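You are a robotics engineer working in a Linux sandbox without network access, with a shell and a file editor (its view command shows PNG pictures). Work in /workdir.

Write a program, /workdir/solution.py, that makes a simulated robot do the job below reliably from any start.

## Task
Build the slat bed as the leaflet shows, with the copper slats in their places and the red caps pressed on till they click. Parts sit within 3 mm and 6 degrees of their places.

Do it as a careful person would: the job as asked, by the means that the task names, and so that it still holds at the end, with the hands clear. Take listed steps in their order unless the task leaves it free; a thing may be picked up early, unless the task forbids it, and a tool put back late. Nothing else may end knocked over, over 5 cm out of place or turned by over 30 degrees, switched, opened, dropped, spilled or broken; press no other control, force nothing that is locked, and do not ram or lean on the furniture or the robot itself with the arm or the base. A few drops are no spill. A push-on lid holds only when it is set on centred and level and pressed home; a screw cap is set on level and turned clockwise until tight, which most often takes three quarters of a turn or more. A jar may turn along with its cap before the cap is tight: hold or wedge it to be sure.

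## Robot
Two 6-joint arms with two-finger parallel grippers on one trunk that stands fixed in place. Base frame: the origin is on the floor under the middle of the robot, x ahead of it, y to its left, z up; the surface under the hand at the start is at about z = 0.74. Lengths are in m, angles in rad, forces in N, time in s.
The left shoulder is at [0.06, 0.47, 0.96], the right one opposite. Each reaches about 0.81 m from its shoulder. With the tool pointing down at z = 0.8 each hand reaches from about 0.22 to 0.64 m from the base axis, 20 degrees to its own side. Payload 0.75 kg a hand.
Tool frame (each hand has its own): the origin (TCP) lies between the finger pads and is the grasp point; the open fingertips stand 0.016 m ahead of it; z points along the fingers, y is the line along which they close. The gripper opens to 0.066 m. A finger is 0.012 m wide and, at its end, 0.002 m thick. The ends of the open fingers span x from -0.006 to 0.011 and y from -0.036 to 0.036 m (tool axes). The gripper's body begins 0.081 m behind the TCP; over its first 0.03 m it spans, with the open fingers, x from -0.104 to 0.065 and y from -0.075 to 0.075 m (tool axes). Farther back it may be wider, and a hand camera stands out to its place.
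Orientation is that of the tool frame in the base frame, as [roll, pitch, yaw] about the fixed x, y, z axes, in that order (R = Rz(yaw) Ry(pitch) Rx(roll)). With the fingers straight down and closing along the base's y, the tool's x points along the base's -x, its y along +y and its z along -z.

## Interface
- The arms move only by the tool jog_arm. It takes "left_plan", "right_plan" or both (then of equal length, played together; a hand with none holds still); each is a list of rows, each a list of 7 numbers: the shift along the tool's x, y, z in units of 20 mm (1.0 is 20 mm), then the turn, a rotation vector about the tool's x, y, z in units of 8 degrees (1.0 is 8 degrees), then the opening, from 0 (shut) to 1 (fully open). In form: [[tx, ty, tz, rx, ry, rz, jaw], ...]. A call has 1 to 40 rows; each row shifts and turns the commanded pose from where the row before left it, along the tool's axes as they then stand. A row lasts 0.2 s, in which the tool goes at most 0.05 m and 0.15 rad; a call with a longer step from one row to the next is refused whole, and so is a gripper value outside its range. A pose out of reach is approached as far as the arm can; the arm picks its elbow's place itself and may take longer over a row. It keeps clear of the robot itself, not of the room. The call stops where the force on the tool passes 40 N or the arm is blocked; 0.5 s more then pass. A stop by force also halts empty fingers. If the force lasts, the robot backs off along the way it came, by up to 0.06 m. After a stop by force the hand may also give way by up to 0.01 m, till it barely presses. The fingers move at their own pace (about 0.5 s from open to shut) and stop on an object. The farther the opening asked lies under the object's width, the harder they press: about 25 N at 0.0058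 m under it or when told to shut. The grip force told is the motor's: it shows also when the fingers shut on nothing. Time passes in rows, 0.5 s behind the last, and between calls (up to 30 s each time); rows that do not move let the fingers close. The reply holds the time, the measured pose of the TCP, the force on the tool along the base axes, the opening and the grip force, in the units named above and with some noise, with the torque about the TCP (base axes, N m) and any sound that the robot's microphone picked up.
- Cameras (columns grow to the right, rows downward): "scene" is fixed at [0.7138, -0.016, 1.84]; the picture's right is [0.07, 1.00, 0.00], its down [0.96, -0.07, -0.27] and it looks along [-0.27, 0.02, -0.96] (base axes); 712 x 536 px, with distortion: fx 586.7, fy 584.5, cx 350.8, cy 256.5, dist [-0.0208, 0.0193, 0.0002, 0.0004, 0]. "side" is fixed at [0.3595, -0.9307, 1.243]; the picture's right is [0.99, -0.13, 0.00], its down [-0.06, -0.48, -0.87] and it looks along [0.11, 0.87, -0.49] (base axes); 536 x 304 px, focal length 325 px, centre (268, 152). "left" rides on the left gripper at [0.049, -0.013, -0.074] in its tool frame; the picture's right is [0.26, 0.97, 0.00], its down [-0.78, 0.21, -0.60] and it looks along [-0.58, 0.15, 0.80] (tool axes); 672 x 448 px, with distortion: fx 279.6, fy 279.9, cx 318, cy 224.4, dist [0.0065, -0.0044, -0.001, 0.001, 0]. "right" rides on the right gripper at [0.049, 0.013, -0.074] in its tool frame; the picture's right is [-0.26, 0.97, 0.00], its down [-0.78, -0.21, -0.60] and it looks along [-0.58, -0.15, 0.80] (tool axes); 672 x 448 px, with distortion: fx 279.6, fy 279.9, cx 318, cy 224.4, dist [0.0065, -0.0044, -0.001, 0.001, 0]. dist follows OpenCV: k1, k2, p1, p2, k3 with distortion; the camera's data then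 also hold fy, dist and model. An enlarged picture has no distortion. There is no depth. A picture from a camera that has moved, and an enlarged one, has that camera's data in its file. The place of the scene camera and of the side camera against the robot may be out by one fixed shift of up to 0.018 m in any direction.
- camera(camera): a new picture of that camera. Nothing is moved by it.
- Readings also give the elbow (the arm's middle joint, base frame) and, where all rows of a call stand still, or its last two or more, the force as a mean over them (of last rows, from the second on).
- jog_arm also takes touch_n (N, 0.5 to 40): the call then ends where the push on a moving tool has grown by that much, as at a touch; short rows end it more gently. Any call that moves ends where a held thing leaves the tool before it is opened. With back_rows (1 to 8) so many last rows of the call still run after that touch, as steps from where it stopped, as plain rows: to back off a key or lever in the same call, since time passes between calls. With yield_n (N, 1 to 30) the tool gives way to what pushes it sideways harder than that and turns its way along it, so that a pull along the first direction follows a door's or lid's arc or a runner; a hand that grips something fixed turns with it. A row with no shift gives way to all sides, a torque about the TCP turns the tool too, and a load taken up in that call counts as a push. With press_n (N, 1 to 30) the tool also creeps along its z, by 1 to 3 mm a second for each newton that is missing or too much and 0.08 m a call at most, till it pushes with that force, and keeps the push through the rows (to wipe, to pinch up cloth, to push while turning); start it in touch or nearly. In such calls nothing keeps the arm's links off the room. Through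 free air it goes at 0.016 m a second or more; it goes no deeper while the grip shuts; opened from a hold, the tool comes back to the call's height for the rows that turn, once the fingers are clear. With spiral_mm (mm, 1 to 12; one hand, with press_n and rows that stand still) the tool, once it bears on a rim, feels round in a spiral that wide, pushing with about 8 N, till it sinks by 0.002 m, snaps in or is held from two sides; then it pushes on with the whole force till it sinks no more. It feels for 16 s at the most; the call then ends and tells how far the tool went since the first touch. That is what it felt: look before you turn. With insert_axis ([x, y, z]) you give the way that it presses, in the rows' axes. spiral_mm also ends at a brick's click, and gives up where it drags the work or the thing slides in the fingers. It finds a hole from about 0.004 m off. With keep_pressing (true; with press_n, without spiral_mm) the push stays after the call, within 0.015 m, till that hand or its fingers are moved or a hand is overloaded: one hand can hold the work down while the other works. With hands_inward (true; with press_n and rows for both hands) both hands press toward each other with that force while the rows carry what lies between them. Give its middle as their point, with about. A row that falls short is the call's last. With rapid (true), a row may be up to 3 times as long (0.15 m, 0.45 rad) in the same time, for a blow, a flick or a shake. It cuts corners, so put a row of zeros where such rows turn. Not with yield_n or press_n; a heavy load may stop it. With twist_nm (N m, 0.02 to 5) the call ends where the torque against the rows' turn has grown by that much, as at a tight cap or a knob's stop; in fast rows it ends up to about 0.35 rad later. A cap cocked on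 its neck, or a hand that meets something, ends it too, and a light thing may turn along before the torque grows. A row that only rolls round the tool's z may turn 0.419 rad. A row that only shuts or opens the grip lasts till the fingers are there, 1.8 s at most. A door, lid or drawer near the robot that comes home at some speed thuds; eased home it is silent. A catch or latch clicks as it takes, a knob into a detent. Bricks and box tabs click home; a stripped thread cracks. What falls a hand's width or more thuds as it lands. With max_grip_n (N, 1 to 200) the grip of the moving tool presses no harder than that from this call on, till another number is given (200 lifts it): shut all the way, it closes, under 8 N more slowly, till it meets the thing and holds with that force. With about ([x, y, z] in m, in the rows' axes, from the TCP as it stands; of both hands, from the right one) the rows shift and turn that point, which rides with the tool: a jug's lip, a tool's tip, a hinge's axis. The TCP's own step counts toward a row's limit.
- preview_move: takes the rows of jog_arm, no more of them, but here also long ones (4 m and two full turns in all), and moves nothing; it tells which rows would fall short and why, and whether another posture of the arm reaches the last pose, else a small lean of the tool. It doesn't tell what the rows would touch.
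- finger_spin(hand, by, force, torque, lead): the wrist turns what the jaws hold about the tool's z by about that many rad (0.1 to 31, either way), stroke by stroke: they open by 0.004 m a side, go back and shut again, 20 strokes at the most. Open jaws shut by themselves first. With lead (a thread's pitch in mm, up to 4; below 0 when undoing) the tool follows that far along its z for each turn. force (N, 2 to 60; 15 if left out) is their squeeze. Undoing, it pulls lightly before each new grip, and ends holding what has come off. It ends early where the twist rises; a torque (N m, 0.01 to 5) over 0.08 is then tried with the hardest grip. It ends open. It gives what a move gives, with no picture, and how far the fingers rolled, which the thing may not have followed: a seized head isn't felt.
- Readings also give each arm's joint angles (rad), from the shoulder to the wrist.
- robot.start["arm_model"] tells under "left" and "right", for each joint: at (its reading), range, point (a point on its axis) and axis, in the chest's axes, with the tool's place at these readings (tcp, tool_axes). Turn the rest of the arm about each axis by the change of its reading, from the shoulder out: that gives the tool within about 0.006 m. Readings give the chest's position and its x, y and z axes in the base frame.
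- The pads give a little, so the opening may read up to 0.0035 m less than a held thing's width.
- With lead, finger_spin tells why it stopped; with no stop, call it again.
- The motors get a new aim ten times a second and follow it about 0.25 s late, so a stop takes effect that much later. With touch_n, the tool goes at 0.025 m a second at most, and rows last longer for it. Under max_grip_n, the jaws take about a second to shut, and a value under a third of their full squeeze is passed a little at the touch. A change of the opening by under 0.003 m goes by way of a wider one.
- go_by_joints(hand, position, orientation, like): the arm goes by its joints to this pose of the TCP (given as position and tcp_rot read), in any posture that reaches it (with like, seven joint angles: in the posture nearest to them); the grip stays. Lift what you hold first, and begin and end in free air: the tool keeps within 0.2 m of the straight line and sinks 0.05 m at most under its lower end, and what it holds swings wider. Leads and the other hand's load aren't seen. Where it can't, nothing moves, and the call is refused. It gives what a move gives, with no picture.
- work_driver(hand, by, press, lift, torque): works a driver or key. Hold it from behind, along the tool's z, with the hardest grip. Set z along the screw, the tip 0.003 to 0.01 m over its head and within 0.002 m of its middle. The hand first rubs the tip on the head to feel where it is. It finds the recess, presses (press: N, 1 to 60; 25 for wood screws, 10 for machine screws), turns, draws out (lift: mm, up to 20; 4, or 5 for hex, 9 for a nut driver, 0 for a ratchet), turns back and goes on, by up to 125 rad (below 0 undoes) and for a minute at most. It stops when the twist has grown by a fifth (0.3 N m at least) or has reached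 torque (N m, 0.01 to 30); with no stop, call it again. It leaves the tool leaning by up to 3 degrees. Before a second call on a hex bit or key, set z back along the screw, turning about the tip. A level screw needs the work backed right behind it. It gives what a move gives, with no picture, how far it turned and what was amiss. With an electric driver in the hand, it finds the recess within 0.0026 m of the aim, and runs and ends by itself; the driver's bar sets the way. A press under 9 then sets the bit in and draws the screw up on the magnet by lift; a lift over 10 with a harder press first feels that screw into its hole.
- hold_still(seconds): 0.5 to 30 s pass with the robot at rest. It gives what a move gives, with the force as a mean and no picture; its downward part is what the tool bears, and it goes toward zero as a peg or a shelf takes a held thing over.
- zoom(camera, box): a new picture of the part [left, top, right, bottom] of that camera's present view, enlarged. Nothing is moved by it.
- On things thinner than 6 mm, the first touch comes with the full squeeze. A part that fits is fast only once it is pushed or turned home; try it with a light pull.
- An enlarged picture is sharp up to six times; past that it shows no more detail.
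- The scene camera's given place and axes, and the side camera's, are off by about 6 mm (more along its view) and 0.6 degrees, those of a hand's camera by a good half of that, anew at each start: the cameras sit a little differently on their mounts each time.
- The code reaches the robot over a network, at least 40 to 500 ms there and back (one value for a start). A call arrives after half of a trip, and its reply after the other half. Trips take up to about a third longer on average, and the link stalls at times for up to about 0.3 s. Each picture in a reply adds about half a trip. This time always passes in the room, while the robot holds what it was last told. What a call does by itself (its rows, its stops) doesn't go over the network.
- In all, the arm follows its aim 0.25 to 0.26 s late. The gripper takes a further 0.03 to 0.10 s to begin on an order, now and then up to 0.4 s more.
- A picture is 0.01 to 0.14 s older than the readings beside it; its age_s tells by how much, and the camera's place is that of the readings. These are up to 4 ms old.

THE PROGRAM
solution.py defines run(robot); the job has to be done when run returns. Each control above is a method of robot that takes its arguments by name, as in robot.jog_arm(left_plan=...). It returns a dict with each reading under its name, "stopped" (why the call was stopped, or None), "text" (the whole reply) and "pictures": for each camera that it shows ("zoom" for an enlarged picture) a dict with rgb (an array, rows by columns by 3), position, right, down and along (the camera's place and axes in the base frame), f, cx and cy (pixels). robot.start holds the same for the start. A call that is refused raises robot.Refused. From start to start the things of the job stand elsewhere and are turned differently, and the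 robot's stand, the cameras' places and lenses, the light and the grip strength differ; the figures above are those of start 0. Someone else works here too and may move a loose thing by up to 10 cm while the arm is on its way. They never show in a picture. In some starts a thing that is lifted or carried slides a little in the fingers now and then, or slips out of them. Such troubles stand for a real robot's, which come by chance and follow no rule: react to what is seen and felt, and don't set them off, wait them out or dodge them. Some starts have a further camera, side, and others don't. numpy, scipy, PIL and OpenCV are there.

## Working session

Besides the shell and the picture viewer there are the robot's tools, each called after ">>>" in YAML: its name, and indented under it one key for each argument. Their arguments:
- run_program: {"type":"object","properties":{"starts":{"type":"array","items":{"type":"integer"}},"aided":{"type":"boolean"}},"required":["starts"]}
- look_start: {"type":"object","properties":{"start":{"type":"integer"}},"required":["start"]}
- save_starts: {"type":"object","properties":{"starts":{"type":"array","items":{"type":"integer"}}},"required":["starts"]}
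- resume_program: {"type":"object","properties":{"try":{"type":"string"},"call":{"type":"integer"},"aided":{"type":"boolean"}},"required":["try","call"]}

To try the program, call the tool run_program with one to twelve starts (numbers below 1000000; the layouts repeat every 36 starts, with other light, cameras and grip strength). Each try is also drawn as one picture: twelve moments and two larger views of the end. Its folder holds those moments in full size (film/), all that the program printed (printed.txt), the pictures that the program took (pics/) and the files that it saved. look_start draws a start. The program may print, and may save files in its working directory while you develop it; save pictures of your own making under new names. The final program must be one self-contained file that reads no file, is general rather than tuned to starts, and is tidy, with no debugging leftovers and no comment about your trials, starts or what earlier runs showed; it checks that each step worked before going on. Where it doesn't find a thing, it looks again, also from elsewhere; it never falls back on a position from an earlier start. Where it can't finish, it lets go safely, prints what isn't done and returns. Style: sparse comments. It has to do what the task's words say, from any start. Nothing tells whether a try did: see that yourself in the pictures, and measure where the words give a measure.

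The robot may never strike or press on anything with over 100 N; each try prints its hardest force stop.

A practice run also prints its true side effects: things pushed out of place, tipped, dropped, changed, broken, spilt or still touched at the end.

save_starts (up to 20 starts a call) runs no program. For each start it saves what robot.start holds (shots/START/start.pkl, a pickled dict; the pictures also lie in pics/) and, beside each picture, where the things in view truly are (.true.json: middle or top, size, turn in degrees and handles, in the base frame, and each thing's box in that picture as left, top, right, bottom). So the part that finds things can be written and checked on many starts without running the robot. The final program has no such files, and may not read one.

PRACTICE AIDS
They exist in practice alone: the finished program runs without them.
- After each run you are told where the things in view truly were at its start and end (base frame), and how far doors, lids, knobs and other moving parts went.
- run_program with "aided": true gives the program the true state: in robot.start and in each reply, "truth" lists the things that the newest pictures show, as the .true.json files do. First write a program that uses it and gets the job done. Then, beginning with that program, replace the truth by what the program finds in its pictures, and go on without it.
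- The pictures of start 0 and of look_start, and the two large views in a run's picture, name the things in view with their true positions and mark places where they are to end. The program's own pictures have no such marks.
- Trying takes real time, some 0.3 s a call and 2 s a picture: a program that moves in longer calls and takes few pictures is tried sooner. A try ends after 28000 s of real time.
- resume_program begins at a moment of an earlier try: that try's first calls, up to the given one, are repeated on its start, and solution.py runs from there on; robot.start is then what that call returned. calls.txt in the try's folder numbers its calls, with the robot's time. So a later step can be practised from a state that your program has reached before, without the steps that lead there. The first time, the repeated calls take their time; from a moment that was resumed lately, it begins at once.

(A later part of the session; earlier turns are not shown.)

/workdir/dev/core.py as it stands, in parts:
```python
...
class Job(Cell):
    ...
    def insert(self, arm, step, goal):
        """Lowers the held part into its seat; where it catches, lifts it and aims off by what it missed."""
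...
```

```bash
cd /workdir && cat src/b_vision.py; cat dev/wrap.py dev/build.sh
```

```text
# ---------------------------------------------------------------- estimation

class World:
    """Deviations of all uncertain poses from their nominal values, with one joint covariance."""

    def __init__(self):
        self.x = np.zeros(0)
        self.cov = np.zeros((0, 0))

    def allot(self):
        self.x, self.cov = np.pad(self.x, (0, 6)), np.pad(self.cov, (0, 6))
        return np.arange(len(self.x) - 6, len(self.x))


class Node:
    """An uncertain pose in the frame of its parent."""

    def __init__(self, world, nominal, sigma, parent=None):
        self.world, self.slots = world, world.allot()
        self.reset(nominal, sigma, parent)

    def reset(self, nominal, sigma, parent=None):
        self.nominal, self.parent = nominal, parent
        self.fade(0, sigma)

    def fade(self, keep, sigma):
        self.world.x[self.slots] *= keep
        self.world.cov[self.slots] *= keep
        self.world.cov[:, self.slots] *= keep
        self.loosen(sigma * np.sqrt(1 - keep ** 2))

    def loosen(self, sigma):
        self.world.cov[self.slots, self.slots] += sigma ** 2

    @property
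    def local(self):
        return self.nominal @ twist(self.world.x[self.slots])

    @property
    def T(self):
        return self.local if self.parent is None else self.parent.T @ self.local

    def lineage(self):
        return [self] + (self.parent.lineage() if self.parent else [])

    def axes(self):
        """Twists in the world (velocity at its origin, spin) per unit of the six deviations."""
        T = self.T
        R = T[:3, :3]
        return np.block([[R, np.cross(T[:3, 3], R.T).T], [np.zeros((3, 3)), R]])

    def sensitivity(self):
        out = np.zeros((6, len(self.world.x)))
        for node in self.lineage():
            out[:, node.slots] = node.axes()
        return out


def doubt(node, other, points):
    """Greatest level standard deviation of points riding on one node, against another."""
    S = node.sensitivity() - other.sensitivity()
    moves = S[:3] + np.cross(S[3:].T, np.asarray(points)[:, None]).transpose(0, 2, 1)
    return np.sqrt(((moves[:, :2] @ node.world.cov) * moves[:, :2]).sum(2).max())


class Thing:
    def __init__(self, name, shape, node, kind=None):
        self.name, self.shape, self.node, self.kind = name, shape, node, kind
        self.seat, self.homes, self.clicked = None, [], False

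    @property
    def T(self):
        return self.node.T

    @property
    def body(self):
        return self.shape, self.T

    def box(self):
        return carry(self.T, self.shape.box)


# ---------------------------------------------------------------- pictures

class View:
    def __init__(self, picture, node, arms=None):
        self.node, self.arms, self.rgb, self.f = node, arms, picture["rgb"], picture["f"]
        self.centre = np.array([picture["cx"], picture["cy"]]) - 0.5
        self.size = np.array(self.rgb.shape[1::-1])
        if "dist" in picture:
            K = np.array([[self.f, 0, self.centre[0]], [0, picture["fy"], self.centre[1]], [0, 0, 1]])
            square = K.copy()
            square[1, 1] = self.f
            self.rgb = cv2.undistort(self.rgb, K, np.array(picture["dist"], float), None, square)
        self.log = cv2.GaussianBlur(np.log(self.rgb.astype("f4") + 12), (0, 0), 0.7)
        self.maps, self.unexplained = {}, True

    def pixel(self, points):
        local = carry(inv(self.node.T), points)
        return self.centre + self.f * local[..., :2] / np.maximum(local[..., 2:], 1e-3)

    def colour(self, points):
        u = self.pixel(points).astype("f4").reshape(-1, points.shape[-2], 2)
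        return cv2.remap(self.log, u[..., 0], u[..., 1], cv2.INTER_LINEAR).reshape(points.shape)

    def explain(self, bodies):
        """Leaves the edges of these bodies out of the edge maps."""
        mask = np.zeros(self.size[::-1], "u1")
        for shape, T in bodies:
            points = carry(T, along_edges(shape.edges, 0.8 * MM)[0])
            u = self.pixel(points).round().astype(int)
            inside = (u >= 0).all(1) & (u < self.size).all(1)
            u = u[inside][~hidden(self.node.T[:3, 3], points[inside], bodies)]
            mask[u[:, 1], u[:, 0]] = 1
        self.maps, self.unexplained = {}, cv2.dilate(mask, np.ones((4, 4), "u1")) == 0

    def edge_map(self, radius):
        """Edge strength in eight directions, smeared by the radius, on a grid of half that radius."""
        if radius not in self.maps:
            cell = radius // 2
            gx, gy = (cv2.Sobel(self.log, -1, *d, scale=1 / 8) for d in ((1, 0), (0, 1)))
            xx, xy, yy = (gx * gx).mean(2), (gx * gy).mean(2), (gy * gy).mean(2)
            strength, angle = np.sqrt(xx + yy), 0.5 * np.arctan2(2 * xy, xx - yy)
            U, V = np.meshgrid(*(np.arange(n, dtype="f4") for n in self.size))
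            dx, dy = np.cos(angle), np.sin(angle)
            ridge = (strength > 0.012) & self.unexplained
            for e in (1, -1):
                ridge &= strength >= cv2.remap(strength, U + e * dx, V + e * dy, cv2.INTER_LINEAR)
            y, x = np.nonzero(ridge)
            weight = 1 / (1 + (0.03 / strength[y, x]) ** 2)
            maps = np.zeros((8, self.size[1] // cell + 1, self.size[0] // cell + 1), "f4")
            for k, m in enumerate(maps):
                np.maximum.at(m, (y // cell, x // cell),
                              weight * np.maximum(0, np.cos(2 * angle[y, x] - k * np.pi / 4)) ** 4)
                m[:] = cv2.GaussianBlur(cv2.dilate(m, np.ones((3, 3), "u1")), (0, 0), 1.2)
                m -= 0.5 * cv2.blur(m, (17, 17))
            self.maps[radius] = maps
        return self.maps[radius]

    def edges_across(self, u, normal, reach):
        """Offsets and weights of the picture's edges along short lines through the pixels."""
        steps = np.arange(-reach - 1, reach + 1.01, 0.5)
        profile = 0
        for side in (-1.5, 0, 1.5):
            at = u[:, None] + normal[:, None] * steps[:, None] + side * normal[:, None, ::-1] * (1, -1)
            at = at.astype("f4")
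            profile = profile + cv2.remap(self.log, at[..., 0], at[..., 1], cv2.INTER_CUBIC,
                                          borderMode=cv2.BORDER_REPLICATE) / 3
        slope = np.sqrt(((profile[:, 2:] - profile[:, :-2]) ** 2).mean(2))
        left, mid, right = slope[:, :-2], slope[:, 1:-1], slope[:, 2:]
        weight = ((mid > left) & (mid >= right) & (mid > 0.012)) * mid ** 2 / (mid ** 2 + 0.03 ** 2)
        offset = steps[2:-2] + 0.25 * (left - right) / np.minimum(left - 2 * mid + right, -1e-9) * (weight > 0)
        best = np.argsort(-weight, 1)[:, :3]
        return np.take_along_axis(offset, best, 1), np.take_along_axis(weight, best, 1)

    def outline(self, thing, bodies, spacing=6):
        """Points on the visible edges of a thing, in its frame, with directions and weights."""
        camera, T = self.node.T, thing.T
        eye, edges = carry(inv(T), camera[:3, 3]), [thing.shape.edges]
        for x, y, radius, z0, z1 in thing.shape.posts:
            dx, dy = eye[:2] - (x, y)
            if np.hypot(dx, dy) > 1.2 * radius:
                for a in np.arctan2(dy, dx) + np.array([1, -1]) * np.arccos(radius / np.hypot(dx, dy)):
                    edges.append([[(x + radius * np.cos(a), y + radius * np.sin(a), z) for z in (z0, z1)]])
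        points, directions, k, step = along_edges(np.vstack(edges), 1.2 * MM)
        M = inv(camera) @ T
        local, run = carry(M, points), directions @ M[:3, :3].T
        z = np.maximum(local[:, 2:], 1e-3)
        u = self.centre + self.f * local[:, :2] / z
        stride = self.f * np.linalg.norm(run[:, :2] - local[:, :2] * run[:, 2:] / z, axis=1) / z[:, 0] * step
        stride *= (z[:, 0] > 0.02) & (u > 3).all(1) & (u < self.size - 4).all(1)
        total = np.bincount(k, stride)
        reached = np.cumsum(stride) - (np.cumsum(total) - total)[k]
        every = (total / np.clip(total // spacing, 1, 40))[k] + 1e-9
        i = np.flatnonzero((np.floor(reached / every + 0.5) > np.floor((reached - stride) / every + 0.5))
                           & (total[k] > 2.5) & (stride > 0))
        i = i[~hidden(camera[:3, 3], carry(T, points[i]), bodies)]
        weight = 1 / np.sqrt(np.maximum(1, np.bincount(k[i], minlength=1)[k[i]] / 4))
        return points[i], directions[i], weight * min(1, 40 / (weight.sum() + 1e-9))


class Fit:
    """Moves the world's estimate until the edges of some things lie on those of one picture."""

    def __init__(self, view, things, bodies):
        self.view, self.things, self.bodies = view, things, bodies
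        self.world = world = view.node.world
        nodes = {n for leaf in [view.node] + [t.node for t in things] for n in leaf.lineage()}
        slots = np.sort(np.concatenate([n.slots for n in nodes]))
        variance, axes = np.linalg.eigh(world.cov[np.ix_(slots, slots)])
        live = variance > 1e-12
        self.gain = world.cov[:, slots] @ (axes[:, live] / np.sqrt(variance[live]))
        self.origin, self.z = world.x.copy(), np.zeros(live.sum())
        self.share, self.count = dict.fromkeys(things, 0.0), dict.fromkeys(things, 0)
        self.posterior = np.eye(len(self.z))
        if self.sample():
            self.solve()
        self.T = things[0].T
        world.x = self.origin.copy()

    def accept(self):
        self.put(self.z)
        self.world.cov -= self.gain @ (np.eye(len(self.z)) - self.posterior) @ self.gain.T

    def put(self, z):
        self.z = z
        self.world.x = self.origin + self.gain @ z

    def sample(self):
        bodies = self.bodies()
        sets = [(thing, *self.view.outline(thing, bodies)) for thing in self.things]
        self.sets = [s for s in sets if len(s[1])]
        return bool(self.sets)

    def project(self):
        """Pixels of the edge points, their normals, and how the pixels move with z."""
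        camera, eye, out = self.view.node.T, self.view.node.sensitivity(), []
        for thing, points, directions, _ in self.sets:
            T = thing.T
            at = carry(T, points)
            local, run = carry(inv(camera), at), directions @ (camera[:3, :3].T @ T[:3, :3]).T
            slant = local[:, :2] / local[:, 2:]
            tangent = run[:, :2] - slant * run[:, 2:]
            normal = tangent[:, ::-1] * (-1, 1) / (np.linalg.norm(tangent, axis=1)[:, None] + 1e-12)
            shift = (camera[:3, :2].T - slant[:, :, None] * camera[:3, 2]) * self.view.f / local[:, 2:, None]
            motion = np.concatenate([shift, np.cross(at[:, None], shift)], 2)
            out.append((self.view.centre + self.view.f * slant, normal, motion,
                        (thing.node.sensitivity() - eye) @ self.gain))
        return out

    def search(self):
        """Starting points for the fit, found by a coarse to fine random search."""
        rng, sets = np.random.default_rng(0), self.project()
        picks = [slice(None, None, 1 + len(s[0]) * len(sets) // 320) for s in sets]
        u, normal = (np.vstack([s[k][i] for s, i in zip(sets, picks)]) for k in (0, 1))
        moves = np.vstack([s[2][i] @ s[3] for s, i in zip(sets, picks)])
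        facing = np.round(np.arctan2(normal[:, 1], normal[:, 0]) * 8 / np.pi).astype(int)[:, None] % 8
        _, size, axes = np.linalg.svd(moves.reshape(-1, len(self.z)) / np.sqrt(len(u)), full_matrices=False)
        size, axes = size[size > 0.6], axes[size > 0.6]
        if np.linalg.norm(size) < 2:
            return []
        moves, u = (moves @ axes.T).astype("f4"), u.astype("f4")[..., None] + 0.5

        def value(trials, radius):
            maps = self.view.edge_map(radius)
            cell = ((u + moves @ trials.T.astype("f4")) / (radius // 2)).astype("i4")
            found = maps[facing, cell[:, 1].clip(0, maps.shape[1] - 1), cell[:, 0].clip(0, maps.shape[2] - 1)]
            return found.mean(0) - 0.003 * (trials ** 2).sum(1)

        radius = int(np.clip(2 ** np.ceil(np.log2(np.linalg.norm(size) / 3.5)), 2, 16))
        trials = 1.2 * rng.normal(size=(600 * min(radius, 4), len(size)))
        trials[0] = 0
        while radius >= 2:
            for _ in range(2):
                trials, best = trials[np.argsort(-value(trials, radius))[:400]], []
                while len(trials) and len(best) < 20:
                    best.append(trials[0])
                    trials = trials[np.linalg.norm((trials - trials[0]) * size, axis=1) > radius]
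                trials = np.repeat(best, 30, 0)
                trials += rng.normal(size=trials.shape) * np.minimum(0.5, 0.4 * radius / size)
                trials = np.vstack([best, trials])
            radius //= 2
        return [b @ axes for b in best[:4]]

    def refine(self, reach):
        sets = self.project()
        J = np.vstack([np.einsum("ni,nij->nj", normal, motion) @ S for _, normal, motion, S in sets])
        offset, weight = self.view.edges_across(*(np.vstack([s[k] for s in sets]) for k in (0, 1)), reach)
        trust = np.concatenate([s[3] for s in self.sets])
        step = np.zeros(len(self.z))
        for sigma in np.geomspace(max(reach / 2, 0.8), 0.8, 6):
            match = weight * np.exp(-0.5 * ((offset - (J @ step)[:, None]) / sigma) ** 2)
            total = match.sum(1) + 1e-9
            strength = trust * total / (total + 0.15) / sigma ** 2
            H = (J.T * strength) @ J + np.eye(len(step))
            step = np.linalg.solve(H, J.T @ (strength * (match * offset).sum(1) / total) - self.z)
        self.put(self.z + step)
        self.posterior = np.linalg.inv(H)
        hits = np.split(match.max(1), np.cumsum([len(s[1]) for s in self.sets])[:-1])
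        self.share, self.count = dict.fromkeys(self.things, 0.0), dict.fromkeys(self.things, 0)
        for (thing, *_), hit in zip(self.sets, hits):
            self.share[thing], self.count[thing] = hit.mean(), len(hit)
        return np.average([h.mean() for h in hits], weights=[s[3].sum() for s in self.sets]) \
            - 0.002 * self.z @ self.z

    def solve(self):
        tried = []
        for z in [self.z] + self.search():
            self.put(z)
            self.refine(4)
            tried.append((self.refine(2.5), self.z))
        self.put(max(tried, key=lambda t: t[0])[1])
        if self.sample():
            for reach in (3, 2, 2):
                self.score = self.refine(reach)


# ---------------------------------------------------------------- rough search

def tumbles(shape, last, views, count=30000):
    """Poses near the last known one, at any tilt, in which a long part's edges meet those of several pictures."""
    rng, middle = np.random.default_rng(0), shape.box.mean(0)
    points, directions, _, step = along_edges(shape.edges, MM)
    pick = rng.choice(len(points), 70, replace=False, p=step / step.sum())
    marks = np.vstack([points[pick], points[pick] + MM * directions[pick]]) - middle
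    half = shape.high - middle
    levers = np.hypot(np.roll(half, 1), np.roll(half, 2))

    def value(R, p, radius):
        total = 0
        for view in views:
            C, maps = inv(view.node.T), view.edge_map(radius)
< truncated lines 315-317 >
...type(int) % 8
            x, y = ((u + view.centre[:, None] + 0.5) // (radius // 2)).astype(int).transpose(1, 0, 2)
            inside = (x >= 0) & (x < maps.shape[2]) & (y >= 0) & (y < maps.shape[1])
            total = total + (maps[facing, y * inside, x * inside] * inside).mean(1)
        return total - 100 * np.maximum(0, TABLE - 2 * MM - p[:, 2] + abs(R[:, 2]) @ half)

    angles = rng.normal(size=(count, 3)) * (0.25, 0.1, 0.7) + (yaw_of(last), 0, 0)
    angles[::4, 0] = rng.uniform(-np.pi, np.pi, len(angles[::4]))
    angles[::3, 2] = rng.choice([-np.pi / 2, np.pi / 2], len(angles[::3]))
    R = Rotation.from_euler("ZYX", angles).as_matrix()
    p = np.c_[last[:2, 3] + 0.025 * rng.normal(size=(count, 2)), TABLE + abs(R[:, 2]) @ half + rng.exponential(0.02, count)]
    for radius, keep in ((16, 300), (16, 200), (8, 150), (8, 100), (4, 60), (4, 40), (4, 30), (2, 16), (2, 10)):
        order, best = np.argsort(-value(R, p, radius))[:3000], []
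        probes = (R[order] @ np.diag(half)[:, [0, 2]] * 0.7).reshape(-1, 6)
        probes = np.c_[p[order], probes * np.where(probes[:, ::2] @ last[:3, 0] < 0, -1, 1)[:, None] ** np.tile((1, 0), 3)]
        while len(order) and len(best) < keep:
            best.append(order[0])
            far = np.linalg.norm(probes - probes[0], axis=1) > 0.003 + 0.0004 * radius
            order, probes = order[far], probes[far]
        found = [pose(p[i] - R[i] @ middle, R[i]) for i in best]
        again = np.repeat(best, 12000 // len(best))
        noise = rng.normal(size=(len(again), 6)) * 0.0004 * radius * rng.random((len(again), 1))
        R = np.vstack([R[best], R[again] @ Rotation.from_rotvec(noise[:, 3:] / levers).as_matrix()])
        p = np.vstack([p[best], p[again] + noise[:, :3]])
    return found


class Chart:
    """A picture laid flat on a level above the table."""
    CELL = 0.003
    X, Y = np.meshgrid(np.arange(0.15, 0.85, CELL), np.arange(-0.95, 0.7, CELL), indexing="ij")

    def __init__(self, view, height):
        self.z = TABLE + height * MM
        log = view.colour(np.dstack([self.X, self.Y, np.full_like(self.X, self.z)]))
        self.valid = cv2.erode((log.min(2) > 2.6).astype("u1"), np.ones((3, 3), "u1")) > 0
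        self.log = log
        red, green, blue = log.transpose(2, 0, 1)
        self.warm, self.yellow = red - green, green - blue
        wood = self.valid & (self.X > 0.38) & (abs(self.Y + 0.1) < 0.5) & (self.warm > 0.03)
        for tint in (self.warm, self.yellow):
            tint -= np.median(tint[wood]) if wood.any() else 0

    def table_edge(self):
        tint = (self.warm + self.yellow)[:, abs(self.Y[0] + 0.1) < 0.5]
        step = np.median(tint[3:] - tint[:-3], axis=1)
        return self.X[np.argmax(step[:100]), 0] + 1.5 * self.CELL

    def rectangles(self, half, mask, edge_weight, count):
        """The best places for a rectangle that has edges all round and is filled with the mask."""
        gx, gy = (cv2.Sobel(self.log, -1, *d, scale=1 / 8) * self.valid[..., None] for d in ((0, 1), (1, 0)))
        layers = np.dstack([(gx * gx).mean(2), (gx * gy).mean(2), (gy * gy).mean(2), mask * self.valid])
        a, b = (int(round(h * MM / self.CELL)) for h in half)
        rows, columns = np.nonzero(cv2.blur(layers[..., 3], (2 * b + 1, 2 * b + 1)) > 0.1)
        if not len(rows):
            return []
        hull = cv2.convexHull(np.c_[rows, columns].astype("f4"))[:, 0]
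        found = []
        for yaw in np.radians(np.arange(0, 180, 1.5)):
            R = rot_z(yaw)[:2, :2]
            low = (hull @ R).min(0) - (a + 3, b + 3)
            size = ((hull @ R).max(0) - low + (a + 4, b + 4)).astype(int)
            M = np.c_[R[::-1, ::-1], (R @ low)[::-1]]
            turned = cv2.warpAffine(layers.astype("f4"), M, tuple(size[::-1].tolist()),
                                    flags=cv2.WARP_INVERSE_MAP | cv2.INTER_LINEAR)
            xx, xy, yy, inside = cv2.split(turned)
            c, s = map(float, R[:, 0])
            lengthwise = c * c * xx + 2 * c * s * xy + s * s * yy
            crosswise = xx + yy - lengthwise
            soft = xx + yy + 0.025 ** 2
            ends = cv2.blur(np.maximum(lengthwise - crosswise, 0) / soft, (2 * b - 1, 2)) + 0.03
            sides = cv2.blur(np.maximum(crosswise - lengthwise, 0) / soft, (2, 2 * a - 1)) + 0.03
            edges = ends[:-2 * a, b:-b] * ends[2 * a:, b:-b] * sides[a:-a, :-2 * b] * sides[a:-a, 2 * b:]
            score = edges ** (edge_weight / 4) * cv2.blur(inside, (2 * b + 1, 2 * a + 1))[a:-a, b:-b]
            for _ in range(count):
                _, best, _, (j, i) = cv2.minMaxLoc(score)
                found.append((best, *(R @ (low + (i + a, j + b)) * self.CELL + (self.X[0, 0], self.Y[0, 0])), yaw))
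                score[max(0, i - a):i + a, max(0, j - b - 2):j + b + 2] = 0
        kept = []
        for score, x, y, yaw in sorted(found, reverse=True):
            local = [abs(carry(inv(T), (x, y, TABLE)))[:2] for T in kept]
            if score > 0.02 and all((d > np.array(half) * MM * (0.5, 1)).any() for d in local):
                kept.append(flat(x, y, TABLE, yaw))
            if len(kept) == count:
                break
        return kept

    def red_spots(self):
        red = self.valid & (self.warm > 0.15) & (self.yellow < -0.05) & (self.warm - self.yellow > 0.38)
        _, _, stats, centres = cv2.connectedComponentsWithStats(red.astype("u1"))
        return [flat(self.X[0, 0] + i * self.CELL, self.Y[0, 0] + j * self.CELL, TABLE)
                for (_, _, w, h, area), (j, i) in sorted(zip(stats[1:], centres[1:]), key=lambda s: -s[0][4])
                if area >= 7 and max(w, h) <= 14]


def candidates(view, name):
    """Likely places of a thing on the table, best first."""
    chart = Chart(view, {"frame": 40, "pan": 22, "fence": 12, "cap": 12}.get(name, 8))
    grey = chart.warm + chart.yellow < -0.13
    if name == "frame":
        return chart.rectangles((152, 90), chart.warm < -0.24, 0.3, 2)
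    if name == "tray":
        return chart.rectangles(TRAY_SIZE, grey & (chart.warm > -0.24), 1, 2)
    if name == "rack":
        return chart.rectangles(RACK_SIZE, (grey | (chart.warm > 0.2)) & (chart.warm > -0.26), 1, 3)
    if name == "pan":
        return chart.rectangles((99, 36), grey & (chart.warm > -0.26), 1, 4)
    if name == "fence":
        return chart.rectangles((152, 10), (chart.yellow > 0.28) & (chart.warm < 0.25), 0.3, 3)
    return chart.red_spots() if name == "cap" else []
import os
os.environ['OMP_NUM_THREADS']=os.environ['OPENBLAS_NUM_THREADS']='1'
import sys,time,pickle,glob,traceback,functools,importlib.util,shutil
import numpy as np, cv2
np.set_printoptions(suppress=True,linewidth=220,precision=1)
shutil.copy('/workdir/dev/core.py','core_used.py') if os.path.basename(os.getcwd())!='workdir' else None
sys.path.insert(0,'/workdir/dev')
import core
from core import *
LOG=None; N=[0]; NOW=[0.0]; FITS=[0]; DEPTH=[0]
def log(*a):
    if a[0]=='  err': print(*a,end='',file=LOG,flush=True)
    else: print(f'\n[{N[0]:4d}]'+' '*DEPTH[0],*a,end='',file=LOG,flush=True)
def fmt(T): return '(%.1f %.1f %.1f | %.1f t%.1f)'%(*(T[:3,3]*1e3),np.degrees(yaw_of(T)),np.degrees(np.arccos(np.clip(abs(T[2,2]),0,1))))
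def full(T):
    from scipy.spatial.transform import Rotation
    return '(%.1f %.1f %.1f | ypr %.1f %.1f %.1f)'%(*(T[:3,3]*1e3),*Rotation.from_matrix(T[:3,:3]).as_euler('ZYX',degrees=True))
def gname(g):
    T=pose(R=rot_x(-g.spot.roll))@g.T; return 'x%.0f l%.0f t%.0f%s'%(carry(T,PAD)[0]*1e3,np.degrees(np.arcsin(T[0,2])),g.spot.tip,'E'*bool(g.spot.roll))
GLOB={k:v for k,v in vars(core).items() if isinstance(v,(Shape,Kind))}
GLOB.update({k+'.shape':v.shape for k,v in list(GLOB.items()) if isinstance(v,Kind) and v.shape is not FRAME})
IDS={id(v):k for k,v in GLOB.items()}
class P(pickle.Pickler):
    def persistent_id(s,o):
        if isinstance(o,Spy): return 'robot'
        if isinstance(o,np.ndarray) and o.dtype==np.uint8 and o.ndim==3: return ('img',)+o.shape
        return IDS.get(id(o))
class U(pickle.Unpickler):
    robot=None
    def persistent_load(s,k):
        if isinstance(k,tuple): return np.zeros(k[1:],'u1')
        return s.robot if k=='robot' else GLOB[k]
def dump(o,f):
    with open(f,'wb') as h: P(h).dump(o)
def load(f,robot=None):
    u=U(open(f,'rb')); u.robot=robot; return u.load()
class Spy:
    def __init__(s,r): s.r=r; s.start=r.start; s.Refused=r.Refused; s.f=open('calls.pkl','wb'); s.job=None; s.last=r.start
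    def __getattr__(s,name):
        def call(**k):
            try: r=getattr(s.r,name)(**k)
            except s.Refused as e:
                N[0]+=1; log('REFUSED',name,e); raise
            N[0]+=1; NOW[0]=r.get('time',NOW[0]); s.last=r
            slim={a:b for a,b in r.items() if a!='pictures'}
            aims={a.side:a.aim.copy() for a in s.job.arms} if s.job else None
            pickle.dump((N[0],name,k,slim,aims),s.f); s.f.flush()
            if name not in('camera','zoom'):
                sides=[h for h in('left','right') if h+'_plan' in k or k.get('hand')==h]
                snd=' | '.join(l for l in r['text'].split('\n') if not l.startswith(('time','left','right','chest','stopped')))[:120]
                log('.',name[:3],*[f"{h[0]} n{len(k.get(h+'_plan',[]))} F{np.array(r[h+'_force'])} o{r[h+'_opening']*1e3:.1f}" for h in sides],r['stopped'] or '',snd)
            return r
        return call
def overlay(fit,name,tag=''):
    v=fit.view; im=np.ascontiguousarray(v.rgb[...,::-1]); s=2 if BIG else 1
    if s>1: im=cv2.resize(im,None,fx=s,fy=s,interpolation=cv2.INTER_CUBIC)
    keep=fit.world.x.copy()
    for z,col in((np.zeros_like(fit.z),(255,0,255)),(fit.z,(0,255,0))):
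        fit.world.x=fit.origin+fit.gain@z
        for k,(thing,pts,*_) in enumerate(getattr(fit,'sets',[])):
            if col[0] and k: continue
            for u in v.pixel(carry(thing.T,pts)):
                if abs(u).max()<5000: cv2.circle(im,tuple(np.round(((u+.5)*s-.5)*16).astype(int).tolist()),10,col if k==0 else (255,255,0),-1,cv2.LINE_AA,4)
    fit.world.x=keep
    cv2.putText(im,tag,(4,im.shape[0]-6),0,.45,(0,255,255),1,cv2.LINE_AA)
    cv2.imwrite(name,im,[1,88])
QUIET=[False]; BIG=False; GOAL={}; MOVES=[]
def patch():
    oi=Fit.__init__; oid=Job.identify
    def identify(s,part,views,last,guesses):
        keep=[(v.log,v.maps) for v in views]; imgs=[cv2.imencode('.png',v.rgb)[1].tobytes() for v in views]
        for v in views: v.log=None; v.maps={}
        dump((s,part,views,last,guesses,imgs),f'hunt_{N[0]:04d}.pkl')
        for v,k in zip(views,keep): v.log,v.maps=k
        QUIET[0]=True
        try: r=oid(s,part,views,last,guesses)
        finally: QUIET[0]=False
        for v in views: v.unexplained=True; v.maps={}; s.fit_to(v,[part])
        return r
    Job.identify=identify
    def init(s,view,things,*a,**k):
        if QUIET[0]: return oi(s,view,things,*a,**k)
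        job=SPY[0].job; FITS[0]+=1; tag=f'f/{N[0]:04d}_{FITS[0]:03d}'
        if SAVE: 
            rgb,lg,maps=view.rgb,view.log,view.maps; view.log=None; view.maps={}
            dump((job,view,things,cv2.imencode('.png',rgb)[1].tobytes()),tag+'.pkl'); view.log,view.maps=lg,maps
        t0=time.time(); before=things[0].T; oi(s,view,things,*a,**k)
        keep=s.world.x.copy(); s.world.x=s.origin+s.gain@s.z; after=things[0].T; s.world.x=keep
        cam=next((a.side for a in job.arms if view.node.parent is a.camera),'scene')
        txt=f'{cam} f{view.f:.0f} '+' '.join(f'{t.name[:2] if i else t.name}:{s.share[t]:.2f}/{s.count[t]}' for i,t in enumerate(things[:6]))+f' z2={s.z@s.z:.0f}'
        log('fit',tag[2:],txt,'d',(after-before)[:3,3]*1e3,fmt(after),'%.1fs'%(time.time()-t0)); overlay(s,tag+'.jpg',txt)
    Fit.__init__=init
    def trace(cls,name,show=None,ck=False):
        f=getattr(cls,name,None)
        if f is None: return
        @functools.wraps(f)
        def g(s,*a,**k):
            SPY[0].job=s
            if ck: dump(s,f'ck_{NOW[0]:.2f}.pkl'); log('CK',f'{NOW[0]:.2f}')
            log(name,*[getattr(x,'side',None) or getattr(x,'name',None) or (fmt(x) if getattr(x,'shape',0)==(4,4) else '') for x in a]); DEPTH[0]+=1
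            try:
                r=f(s,*a,**k)
                if show: log('->',name,show(s,r,*a))
                return r
            except Trouble as e:
                if not hasattr(e,'told'): e.told=1; log('TROUBLE',e); print(f'[{N[0]}] T:',str(e)[:90])
                raise
            finally: DEPTH[0]-=1
        setattr(cls,name,g)
    for n in 'stand_up survey calibrate poise take release watch insert set_down clear_away relay press slide grasp find locate recover'.split(): trace(Job,n)
    trace(Job,'place_frame'); trace(Job,'fit'); trace(Job,'fasten',lambda s,r,c,g:(c.clicked,s.offsets(c,g.seat).mean(0)*1e3)); trace(Job,'hunt',lambda s,r,p:(r,full(p.T),p.node.parent is not None))
    trace(Job,'frame_goal',lambda s,r:r is not None and fmt(s.frame.T)+fmt(r))
    trace(Job,'route',lambda s,r,*a:r and [(l.arm.side,gname(l.end.grip),'%.1f'%l.end.cost) for l in r])
    trace(Job,'inspect',lambda s,r,arm,p,*a:fmt(inv(s.frame.T)@p.T)+' doubt %.2f'%(1e3*doubt(p.node,s.frame.node,p.box())))
    om=Arm.miss
    def miss(s,T,marks):
        r=om(s,T,marks); log('miss',(carry(s.T,marks)-carry(T,marks)).mean(0)*1e3,np.array(r)*1e3); return r
    Arm.miss=miss
    ol=Arm.lead
    def lead(s,postures):
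        if len(postures): GOAL[s.side]=(postures[-1],s.q,s.held.name if s.held else '',sys._getframe(2).f_code.co_name)
        return ol(s,postures)
    Arm.lead=lead
    osend=Cell.send
    def send(s,aims,*a,**k):
        osend(s,aims,*a,**k)
        for arm in aims:
            g=GOAL.pop(arm.side,None)
            if g:
                MOVES.append((N[0],arm.side,*g,arm.q,arm.aim)); log('  err',(links(arm.q)[2]-links(g[0])[2])[:3,3]*1e3)
    Cell.send=send
SPY=[None]; SAVE=True
def run(robot,main=None):
    global LOG
    LOG=open('log.txt','w'); os.makedirs('f',exist_ok=True); patch(); spy=SPY[0]=Spy(robot); t0=time.time()
    try:
        if robot.start.get('time',1)>0:
            f=open('/workdir/dev/resume.txt').read().strip(); log('resume',f); NOW[0]=float(f.split('ck_')[1][:-4])
            job=load(f,spy); job.__dict__.setdefault('part',None); [t.__dict__.setdefault('homes',[]) for t in job.things]; spy.job=job
            N[0]=int([l for l in open(os.path.dirname(f)+'/log.txt') if f"CK {NOW[0]:.2f}" in l][0][1:5])
        else: job=Job(spy); spy.job=job
        (main or Job.build)(job)
    except Exception as e:
        log(traceback.format_exc()); print('EXC',repr(e)[:200],traceback.extract_tb(e.__traceback__)[-1][1:3])
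    job=spy.job
    if job:
        dump(job,'end.pkl'); pickle.dump(MOVES,open('moves.pkl','wb'))
        for t in job.things: log('end',t.name,fmt(t.T),fmt(inv(job.frame.T)@t.T) if t.seat is not None else '')
        print('calls',N[0],'sim %.0fs'%NOW[0],'real %.0fs'%(time.time()-t0),'todo',len(job.todo))
#!/bin/sh
cd /workdir; cat src/[a-z]_*.py > dev/core.py
```

```bash
cd /workdir && cat dev/lg.sh; cat dev/x_drop.py; sh dev/lg.sh 025_start40 800 870 '^\[ *[0-9]*\] *\. ' | cut -c1-220 | tail -90
```

```text
#!/bin/sh
# lg.sh run from to : log lines of calls from..to
awk -v a=$2 -v b=$3 '/Traceback/{exit} /^\[/{n=substr($0,2,4)+0; if(n>=a&&n<=b) print}' /workdir/runs/$1/log.txt | grep -v "${4:-^$}" | sed 's/  */ /g' | cut -c1-180
"""Drops parts on purpose (practice only) during the job, to try the recovery."""
import wrap
from wrap import *
def main(job):
    rng=np.random.default_rng(int(abs(job.arms[0].q[0])*1e4)); done=set()
    plan={19:'air',18:'flat',16:'lean',15:'air',14:'flat',11:'lean',10:'top',9:'air',6:'flat',4:'flat',2:'air'}
    otake=Job.take
    def take(s,arm,part,turn,grip):
        otake(s,arm,part,turn,grip); n=len(s.todo); mode=plan.get(n)
        if mode is None or n in done or sys._getframe(2).f_code.co_name=='clear_away': return
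        done.add(n); T0=part.T; hand=inv(T0)@arm.T; e=rng.choice([-1,1])
        if mode=='lean':
            others=[inv(T0)@t.T for t in s.parts('slat') if t is not part and t.seat is None]
            near=min(others,key=lambda L:abs(L[1,3])); e=-np.sign(near[1,3])
            s.move(arm,arm.line(raised(arm.T,.009),raised(T0,.009)@pose(R=rot_x(e*.25))@hand))
        elif mode=='air':
            s.move(arm,arm.line(raised(arm.T,.05),arm.drawn_in(pose((*rng.normal(size=2)*.012,rng.uniform(.06,.11)))@arm.T)))
        elif mode=='top':
            s.move(arm,arm.line(raised(arm.T,.05),raised(T0,.06)@pose(R=rot_x(e*.7))@hand))
        else:
            opts=[]; obstacles=s.bodies(part)+s.bounds
            for x,y,yaw,e in itertools.product(np.arange(s.edge+.04,.62,.03),np.arange(-.6,.55,.03),(0,.3,-.3,np.pi/2),(1,-1)):
                G=s.grounded(flat(x,y,0,yaw_of(T0)+yaw))
                R=rot_y(e*1.0) if part.kind is CAP else rot_x(e*.8)
                at=raised(G,.022)@pose(R=R); q=arm.solve(at@hand,.1)
                if q is not None and carry(G,part.shape.box)[:,0].min()>s.edge+.02: opts.append((strain(q)+abs(q-arm.q).max()*.3+rng.random()*.3,G,at,q,e))
            for _,G,at,q,e in sorted(opts,key=lambda o:o[0]):
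                lie=[(part.shape,raised(G,.012)@pose((0,d,0),None if part.kind is CAP else rot_x(e*np.pi/2))) for d in(-.02,0,.02)]
                if gap(lie,obstacles,.004)>=.004 and gap(arm.bodies(q,loaded=False),obstacles,.01)>=.01 and lowest(arm.bodies(q))>TABLE+.008 and arm.solve(raised(at@hand,.09)) is not None:
                    s.travel(arm,arm.need(raised(at@hand,.09)),[at@hand]); break
            else: log('NO PLACE'); print(part.name,'no place'); return
        log('DROP',mode,part.name,full(part.T)); print('DROP',N[0],mode,part.name)
        arm.asked=grip.width+.012; s.send({arm:[]},wait=2)
        s.send({arm:arm.lead(arm.line(backed(arm.T,.03)))}) ; arm.asked=0; s.send({arm:[]},wait=3); s.adrift=True
        part.node.reset(part.T@pose(),spread(0,0)); P=at if mode=='flat' else T0; part.node.reset(P,spread(0,0))
        raise Trouble('dropped')
    Job.take=take
    job.build()
def run(robot): wrap.run(robot,main)
[ 866] -> route [('right', 'x0 l0 t3', '0.0')]
[ 866] route cap (451.5 -122.2 740.0 | 0.0 t0.0)
[ 866] -> route None
[ 866] route cap (287.8 -51.7 794.1 | -0.2 t0.6) (391.5 157.8 740.0 | 0.0 t0.0) 
[ 866] -> route [('left', 'x0 l0 t3', '0.0')]
[ 866] route cap (391.5 157.8 740.0 | 0.0 t0.0)
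[ 866] -> route None
[ 866] route cap (287.8 -51.7 794.1 | -0.2 t0.6) (411.5 157.8 740.0 | 0.0 t0.0) 
[ 866] -> route [('left', 'x0 l0 t3', '0.0')]
[ 866] route cap (411.5 157.8 740.0 | 0.0 t0.0)
[ 866] -> route None
[ 866] route cap (287.8 -51.7 794.1 | -0.2 t0.6) (471.5 -122.2 740.0 | 0.0 t0.0) 
[ 866] -> route [('right', 'x0 l0 t3', '0.0')]
[ 866] route cap (471.5 -122.2 740.0 | 0.0 t0.0)
[ 866] -> route None
[ 866] route cap (287.8 -51.7 794.1 | -0.2 t0.6) (391.5 177.8 740.0 | 0.0 t0.0) 
[ 866] -> route [('left', 'x0 l0 t3', '0.0')]
[ 866] route cap (391.5 177.8 740.0 | 0.0 t0.0)
[ 866] -> route None
[ 866] route cap (287.8 -51.7 794.1 | -0.2 t0.6) (431.5 157.8 740.0 | 0.0 t0.0) 
[ 866] -> route [('left', 'x0 l0 t3', '0.0')]
[ 866] route cap (431.5 157.8 740.0 | 0.0 t0.0)
[ 866] -> route None
[ 866] route cap (287.8 -51.7 794.1 | -0.2 t0.6) (491.5 -122.2 740.0 | 0.0 t0.0) 
[ 866] -> route [('right', 'x0 l0 t3', '0.0')]
[ 866] route cap (491.5 -122.2 740.0 | 0.0 t0.0)
[ 866] -> route None
[ 866] route cap (287.8 -51.7 794.1 | -0.2 t0.6) (411.5 177.8 740.0 | 0.0 t0.0) 
[ 866] -> route [('left', 'x0 l0 t3', '0.0')]
[ 866] route cap (411.5 177.8 740.0 | 0.0 t0.0)
[ 866] -> route None
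[ 866] route cap (287.8 -51.7 794.1 | -0.2 t0.6) (451.5 157.8 740.0 | 0.0 t0.0) 
[ 866] -> route [('left', 'x0 l0 t3', '0.0')]
[ 866] route cap (451.5 157.8 740.0 | 0.0 t0.0)
[ 866] -> route None
[ 866] route cap (287.8 -51.7 794.1 | -0.2 t0.6) (631.5 -2.2 740.0 | 0.0 t0.0) 
[ 866] -> route None
[ 866] route cap (287.8 -51.7 794.1 | -0.2 t0.6) (391.5 197.8 740.0 | 0.0 t0.0) 
[ 866] -> route [('left', 'x0 l0 t3', '0.0')]
[ 866] route cap (391.5 197.8 740.0 | 0.0 t0.0)
[ 866] -> route None
[ 866] route cap (287.8 -51.7 794.1 | -0.2 t0.6) (431.5 177.8 740.0 | 0.0 t0.0) 
[ 866] -> route [('left', 'x0 l0 t3', '0.0')]
[ 866] route cap (431.5 177.8 740.0 | 0.0 t0.0)
[ 866] -> route None
[ 866] route cap (287.8 -51.7 794.1 | -0.2 t0.6) (471.5 157.8 740.0 | 0.0 t0.0) 
[ 866] -> route [('left', 'x0 l0 t3', '0.0')]
[ 866] route cap (471.5 157.8 740.0 | 0.0 t0.0)
[ 866] -> route None
[ 866] route cap (287.8 -51.7 794.1 | -0.2 t0.6) (631.5 17.8 740.0 | 0.0 t0.0) 
[ 866] -> route None
[ 866] route cap (287.8 -51.7 794.1 | -0.2 t0.6) (631.5 -22.2 740.0 | 0.0 t0.0) 
[ 866] -> route None
[ 866] route cap (287.8 -51.7 794.1 | -0.2 t0.6) (411.5 197.8 740.0 | 0.0 t0.0) 
[ 866] -> route [('left', 'x0 l0 t3', '0.0')]
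[ 866] route cap (411.5 197.8 740.0 | 0.0 t0.0)
[ 866] -> route None
[ 866] route cap (287.8 -51.7 794.1 | -0.2 t0.6) (651.5 -2.2 740.0 | 0.0 t0.0) 
[ 866] -> route None
[ 866] route cap (287.8 -51.7 794.1 | -0.2 t0.6) (451.5 177.8 740.0 | 0.0 t0.0) 
[ 866] -> route [('left', 'x0 l0 t3', '0.0')]
[ 866] route cap (451.5 177.8 740.0 | 0.0 t0.0)
[ 866] -> route None
[ 866] route cap (287.8 -51.7 794.1 | -0.2 t0.6) (491.5 157.8 740.0 | 0.0 t0.0) 
[ 866] -> route [('left', 'x0 l0 t3', '0.0')]
[ 866] route cap (491.5 157.8 740.0 | 0.0 t0.0)
[ 866] -> route None
[ 866] route cap (287.8 -51.7 794.1 | -0.2 t0.6) (391.5 217.8 740.0 | 0.0 t0.0) 
[ 866] -> route [('left', 'x0 l0 t3', '0.0')]
[ 866] route cap (391.5 217.8 740.0 | 0.0 t0.0)
[ 866] -> route None
[ 866] route cap (287.8 -51.7 794.1 | -0.2 t0.6) (431.5 197.8 740.0 | 0.0 t0.0) 
[ 866] -> route [('left', 'x0 l0 t3', '0.0')]
[ 866] route cap (431.5 197.8 740.0 | 0.0 t0.0)
[ 866] -> route None
[ 866] route cap (287.8 -51.7 794.1 | -0.2 t0.6) (631.5 37.8 740.0 | 0.0 t0.0) 
[ 866] -> route None
[ 866] route cap (287.8 -51.7 794.1 | -0.2 t0.6) (651.5 17.8 740.0 | 0.0 t0.0) 
[ 866] -> route None
[ 866] route cap (287.8 -51.7 794.1 | -0.2 t0.6) (631.5 -42.2 740.0 | 0.0 t0.0) 
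[ 866] -> route None
[ 866] route cap (287.8 -51.7 794.1 | -0.2 t0.6) (471.5 177.8 740.0 | 0.0 t0.0) 
[ 866] -> route [('left', 'x0 l0 t3', '0.0')]
[ 866] route cap (471.5 177.8 740.0 | 0.0 t0.0)
[ 866] -> route None
[ 866] route cap (287.8 -51.7 794.1 | -0.2 t0.6) (651.5 -22.2 740.0 | 0.0 t0.0) 
[ 866] -> route None
[ 866] route cap (287.8 -51.7 794.1 | -0.2 t0.6)
[ 866] -> route None
[ 866] TROUBLE no way to take a cap to its place
```

```bash
cd /workdir && for s in 37 67; do echo == $s; grep -n "hunt\|TROUBLE\|route" runs/025_start$s/log.txt | cut -c1-200 | tail -14; grep "end " runs/025_start$s/log.txt | cut -c1-160 | head -8; done
```

```text
== 37
304:[ 160]  route comb (414.1 -69.1 748.8 | -87.0 t0.1)
305:[ 160]   -> route None
306:[ 160]  route comb 
307:[ 160]   -> route None
308:[ 160]  route comb (414.1 -69.1 748.8 | -87.0 t0.1)
309:[ 160]   -> route None
310:[ 160]  TROUBLE no way to take a comb to its place
314:[ 161]  route comb (414.1 -69.1 748.8 | -87.0 t0.1)
315:[ 161]   -> route None
316:[ 161]  route comb 
317:[ 161]   -> route None
318:[ 161]  route comb (414.1 -69.1 748.8 | -87.0 t0.1)
319:[ 161]   -> route None
320:[ 161]  TROUBLE no way to take a comb to its place
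[ 161] end frame (468.0 -66.3 739.9 | -87.0 t0.1) 
[ 161] end tray (585.4 -377.5 740.5 | -0.3 t0.1) 
[ 161] end rack (556.2 269.3 740.0 | 2.7 t0.0) 
[ 161] end comb (589.5 -455.8 745.9 | -0.1 t88.5) 
[ 161] end comb (522.5 -62.6 749.3 | 93.0 t0.2) (-0.9 54.7 9.3 | -180.0 t0.1)
[ 161] end steel slat (562.3 152.3 748.9 | 2.9 t0.1) 
[ 161] end steel slat (561.1 178.1 748.8 | 2.8 t0.2) 
[ 161] end steel slat (559.8 204.2 748.9 | 2.8 t0.2) 
== 67
254:[ 130]  route comb (464.6 -254.7 749.4 | -88.8 t0.1)
255:[ 130]   -> route None
256:[ 130]  route comb 
257:[ 130]   -> route None
258:[ 130]  route comb (464.6 -254.7 749.4 | -88.8 t0.1)
259:[ 130]   -> route None
260:[ 130]  TROUBLE no way to take a comb to its place
264:[ 131]  route comb (464.6 -254.7 749.4 | -88.8 t0.1)
265:[ 131]   -> route None
266:[ 131]  route comb 
267:[ 131]   -> route None
268:[ 131]  route comb (464.6 -254.7 749.4 | -88.8 t0.1)
269:[ 131]   -> route None
270:[ 131]  TROUBLE no way to take a comb to its place
[ 131] end frame (518.6 -253.6 740.2 | -88.8 t0.1) 
[ 131] end tray (480.8 -579.1 740.3 | -0.2 t0.0) 
[ 131] end rack (477.3 67.7 739.9 | -2.5 t0.1) 
[ 131] end comb (304.0 -30.9 740.6 | 90.1 t87.9) 
[ 131] end comb (573.2 -251.5 749.4 | 91.2 t0.1) (-0.9 54.6 9.3 | 180.0 t0.1)
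[ 131] end steel slat (472.5 -49.5 748.8 | -2.5 t0.3) 
[ 131] end steel slat (473.7 -23.4 748.8 | -2.5 t0.1) 
[ 131] end steel slat (474.9 2.6 748.7 | -2.5 t0.1) 
```

```bash
cd /workdir && sh dev/lg.sh 025_start40 790 865 ' \. \|route' | cut -c1-200 | tail -70; grep "end cap\|end frame\|end tray\|end rack" runs/025_start40/log.txt
```

```text
[ 815] TROUBLE dropped
[ 815] recover
[ 821] fit 0821_359 scene f1832 frame:0.80/431 co:0.87/158 co:0.90/158 st:0.80/91 st:0.88/90 st:0.90/89 z2=1 d [0. 0. 0.] (431.6 23.9 739.2 | -0.2 t0.6) 0.3s
[ 821] hunt cap
[ 823] watch right cap 
[ 824] watch left cap 
[ 826] fit 0826_360 scene f3898 cap:0.77/40 z2=0 d [ 0. -0. -0.] (461.5 -505.7 740.0 | 11.4 t0.0) 0.0s
[ 826] fit 0826_361 right f577 cap:0.74/39 z2=0 d [ 0. -0.1 -0.2] (461.5 -505.8 739.9 | 11.4 t0.0) 0.0s
[ 826] -> hunt (np.True_, '(461.5 -505.7 740.0 | ypr 11.4 0.0 -0.0)', False)
[ 826] fit cap
[ 826] take right cap (0.0 0.0 0.0 | -90.0 t0.0) 
[ 826] poise right cap (-0.0 -1.2 21.0 | 90.0 t10.0)
[ 828] fit 0828_362 right f280 cap:0.72/39 z2=0 d [-0.1 -0.3 -0.3] (461.4 -506.0 739.7 | 11.4 t0.1) 0.1s
[ 828] grasp right cap (0.0 0.0 0.0 | -90.0 t0.0) 
[ 829] miss [ 1.4 1.4 -1. ] [2. 1.]
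[ 830] insert right cap (-143.0 76.0 56.5 | 60.0 t0.0)
[ 832] watch left cap 
[ 834] inspect right cap
[ 835] fit 0835_363 left f1007 cap:0.75/28 fr:0.69/245 co:0.55/13 co:0.66/41 fe:0.59/109 fe:0.63/221 z2=3 d [0.3 0.2 1.5] (286.0 98.7 817.6 | 60.1 t0.5) 0.3s
[ 836] fit 0836_364 right f280 cap:0.62/33 fr:0.82/154 co:0.85/33 co:0.00/0 fe:0.00/0 fe:0.77/62 z2=2 d [-0.1 -0. -0.1] (285.9 98.7 817.5 | 60.0 t0.3) 0.3s
[ 836] -> inspect (-145.1 74.4 79.8 | 60.2 t0.4) doubt 0.18
[ 837] inspect right cap
[ 838] fit 0838_365 left f1012 cap:0.69/29 fr:0.69/183 co:0.52/13 co:0.59/28 fe:0.61/54 fe:0.63/215 z2=1 d [ 0.2 0.3 -0.1] (288.3 99.8 798.5 | 59.7 t0.7) 0.5s
[ 839] fit 0839_366 right f280 cap:0.62/33 fr:0.80/159 co:0.87/32 co:0.00/0 fe:0.00/0 fe:0.76/39 z2=1 d [-0. -0.1 -0.1] (288.2 99.7 798.4 | 59.7 t0.5) 0.1s
[ 839] -> inspect (-143.0 75.5 60.7 | 59.9 t0.1) doubt 0.17
[ 840] miss [0.1 0.7 1.2] [0.7 1.2]
[ 840] release right 
[ 843] inspect right cap
[ 844] fit 0844_367 left f1011 cap:0.71/48 fr:0.69/259 co:0.53/13 co:0.65/59 fe:0.71/111 fe:0.60/207 z2=5 d [-0.2 -2. 0. ] (288.2 98.5 794.0 | 59.8 t2.0) 0.2s
[ 845] fit 0845_368 right f280 cap:0.68/40 fr:0.86/103 co:0.83/38 co:0.00/0 fe:0.00/0 fe:0.80/81 z2=5 d [-0.2 1.6 0.6] (288.0 100.2 794.6 | 59.7 t1.3) 0.3s
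[ 845] -> inspect (-143.3 75.9 56.8 | 59.9 t1.0) doubt 0.26
[ 845] fasten cap cap
[ 845] press cap cap
[ 850] miss [ 0.5 -0.3 -0.9] [0.6 0.9]
[ 851] miss [ 0.5 -0.3 -1. ] [0.6 1. ]
[ 855] inspect left cap
[ 856] fit 0856_369 right f280 cap:0.00/0 fr:0.00/0 co:0.00/0 co:0.00/0 fe:0.00/0 fe:0.00/0 z2=0 d [0. 0. 0.] (288.0 100.2 794.6 | 59.7 t1.3) 0.0s
[ 857] fit 0857_370 left f280 cap:0.69/40 fr:0.70/236 co:0.68/59 co:0.60/91 fe:0.82/153 fe:0.88/82 z2=1 d [0.8 0. 0.2] (288.7 100.2 794.8 | 59.7 t1.0) 0.2s
[ 858] fit 0858_371 scene f4360 cap:0.00/0 fr:0.85/125 co:0.84/115 co:0.71/9 fe:0.00/0 fe:0.84/114 z2=0 d [-0. 0. 0.] (288.7 100.2 794.8 | 59.7 t1.0) 0.2s
[ 858] -> inspect (-142.5 75.9 57.0 | 59.9 t1.0) doubt 0.50
[ 858] -> fasten (True, array([ 0.5, -0.1, 0.5]))
[ 858] fit cap
[ 858] relay (287.8 -51.7 794.1 | -0.2 t0.6)
[ 858] TROUBLE no way to take a cap to its place
[ 858] recover
[ 861] fit 0861_372 scene f1832 frame:0.80/429 co:0.85/158 co:0.90/158 st:0.78/91 st:0.88/90 st:0.90/89 z2=2 d [0. 0. 0.] (431.6 23.9 739.2 | -0.2 t0.6) 0.3s
[ 861] fit cap
[ 861] relay (287.8 -51.7 794.1 | -0.2 t0.6)
[ 861] TROUBLE no way to take a cap to its place
[ 861] recover
[ 862] fit 0862_373 scene f1832 frame:0.80/429 co:0.85/158 co:0.90/158 st:0.79/91 st:0.88/90 st:0.90/89 z2=2 d [0. 0. 0.] (431.6 23.9 739.2 | -0.2 t0.6) 0.2s
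[ 862] fit cap
[ 862] relay (287.8 -51.7 794.1 | -0.2 t0.6)
[ 862] TROUBLE no way to take a cap to its place
[ 862] recover
[ 863] fit 0863_374 scene f1832 frame:0.80/429 co:0.86/158 co:0.90/158 st:0.78/91 st:0.89/90 st:0.90/89 z2=1 d [0. 0. 0.] (431.6 23.9 739.2 | -0.2 t0.6) 0.2s
[ 863] fit cap
[ 863] relay (287.8 -51.7 794.1 | -0.2 t0.6)
[ 863] TROUBLE no way to take a cap to its place
[ 863] recover
[ 864] fit 0864_375 scene f1832 frame:0.81/429 co:0.86/158 co:0.90/158 st:0.79/91 st:0.89/90 st:0.91/89 z2=1 d [0. 0. 0.] (431.6 23.9 739.2 | -0.2 t0.6) 0.3s
[ 864] fit cap
[ 864] relay (287.8 -51.7 794.1 | -0.2 t0.6)
[ 864] TROUBLE no way to take a cap to its place
[ 864] recover
[ 865] fit 0865_376 scene f1832 frame:0.81/429 co:0.86/158 co:0.90/158 st:0.79/91 st:0.89/90 st:0.90/89 z2=1 d [0. 0. 0.] (431.6 23.9 739.2 | -0.2 t0.6) 0.2s
[ 865] fit cap
[ 865] relay (287.8 -51.7 794.1 | -0.2 t0.6)
[ 865] TROUBLE no way to take a cap to its place
[ 865] recover
[ 866] end frame (431.6 23.9 739.2 | -0.2 t0.6) 
[ 866] end tray (590.1 -273.8 740.8 | 11.4 t0.1) 
[ 866] end rack (564.7 374.1 740.2 | -18.8 t0.1) 
[ 866] end cap (541.3 -141.7 747.4 | 108.6 t90.0) 
[ 866] end cap (574.5 99.6 796.4 | -60.0 t2.0) (143.3 76.2 55.6 | -59.8 t1.5)
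[ 866] end cap (574.0 -52.5 796.4 | 29.6 t1.3) (143.2 -75.9 55.7 | 29.8 t0.8)
[ 866] end cap (288.4 100.3 793.8 | 59.4 t0.3) (-142.9 76.0 56.0 | 59.5 t0.4)
```

```bash
cd /workdir && sh dev/build.sh && cat > solution.py <<'E'
import sys
sys.path.insert(0, '/workdir/dev')
import wrap
def run(robot): wrap.run(robot)
E
cp -r src dev/src_026; df -h /workdir | tail -1; du -sh runs; free -m
```

```text
/dev/vda        252G  4.5G   77G   6% /
2.9G	runs
               total        used        free      shared  buff/cache   available
Mem:            3984         352        3586          13         274        3631
Swap:              0           0           0
```

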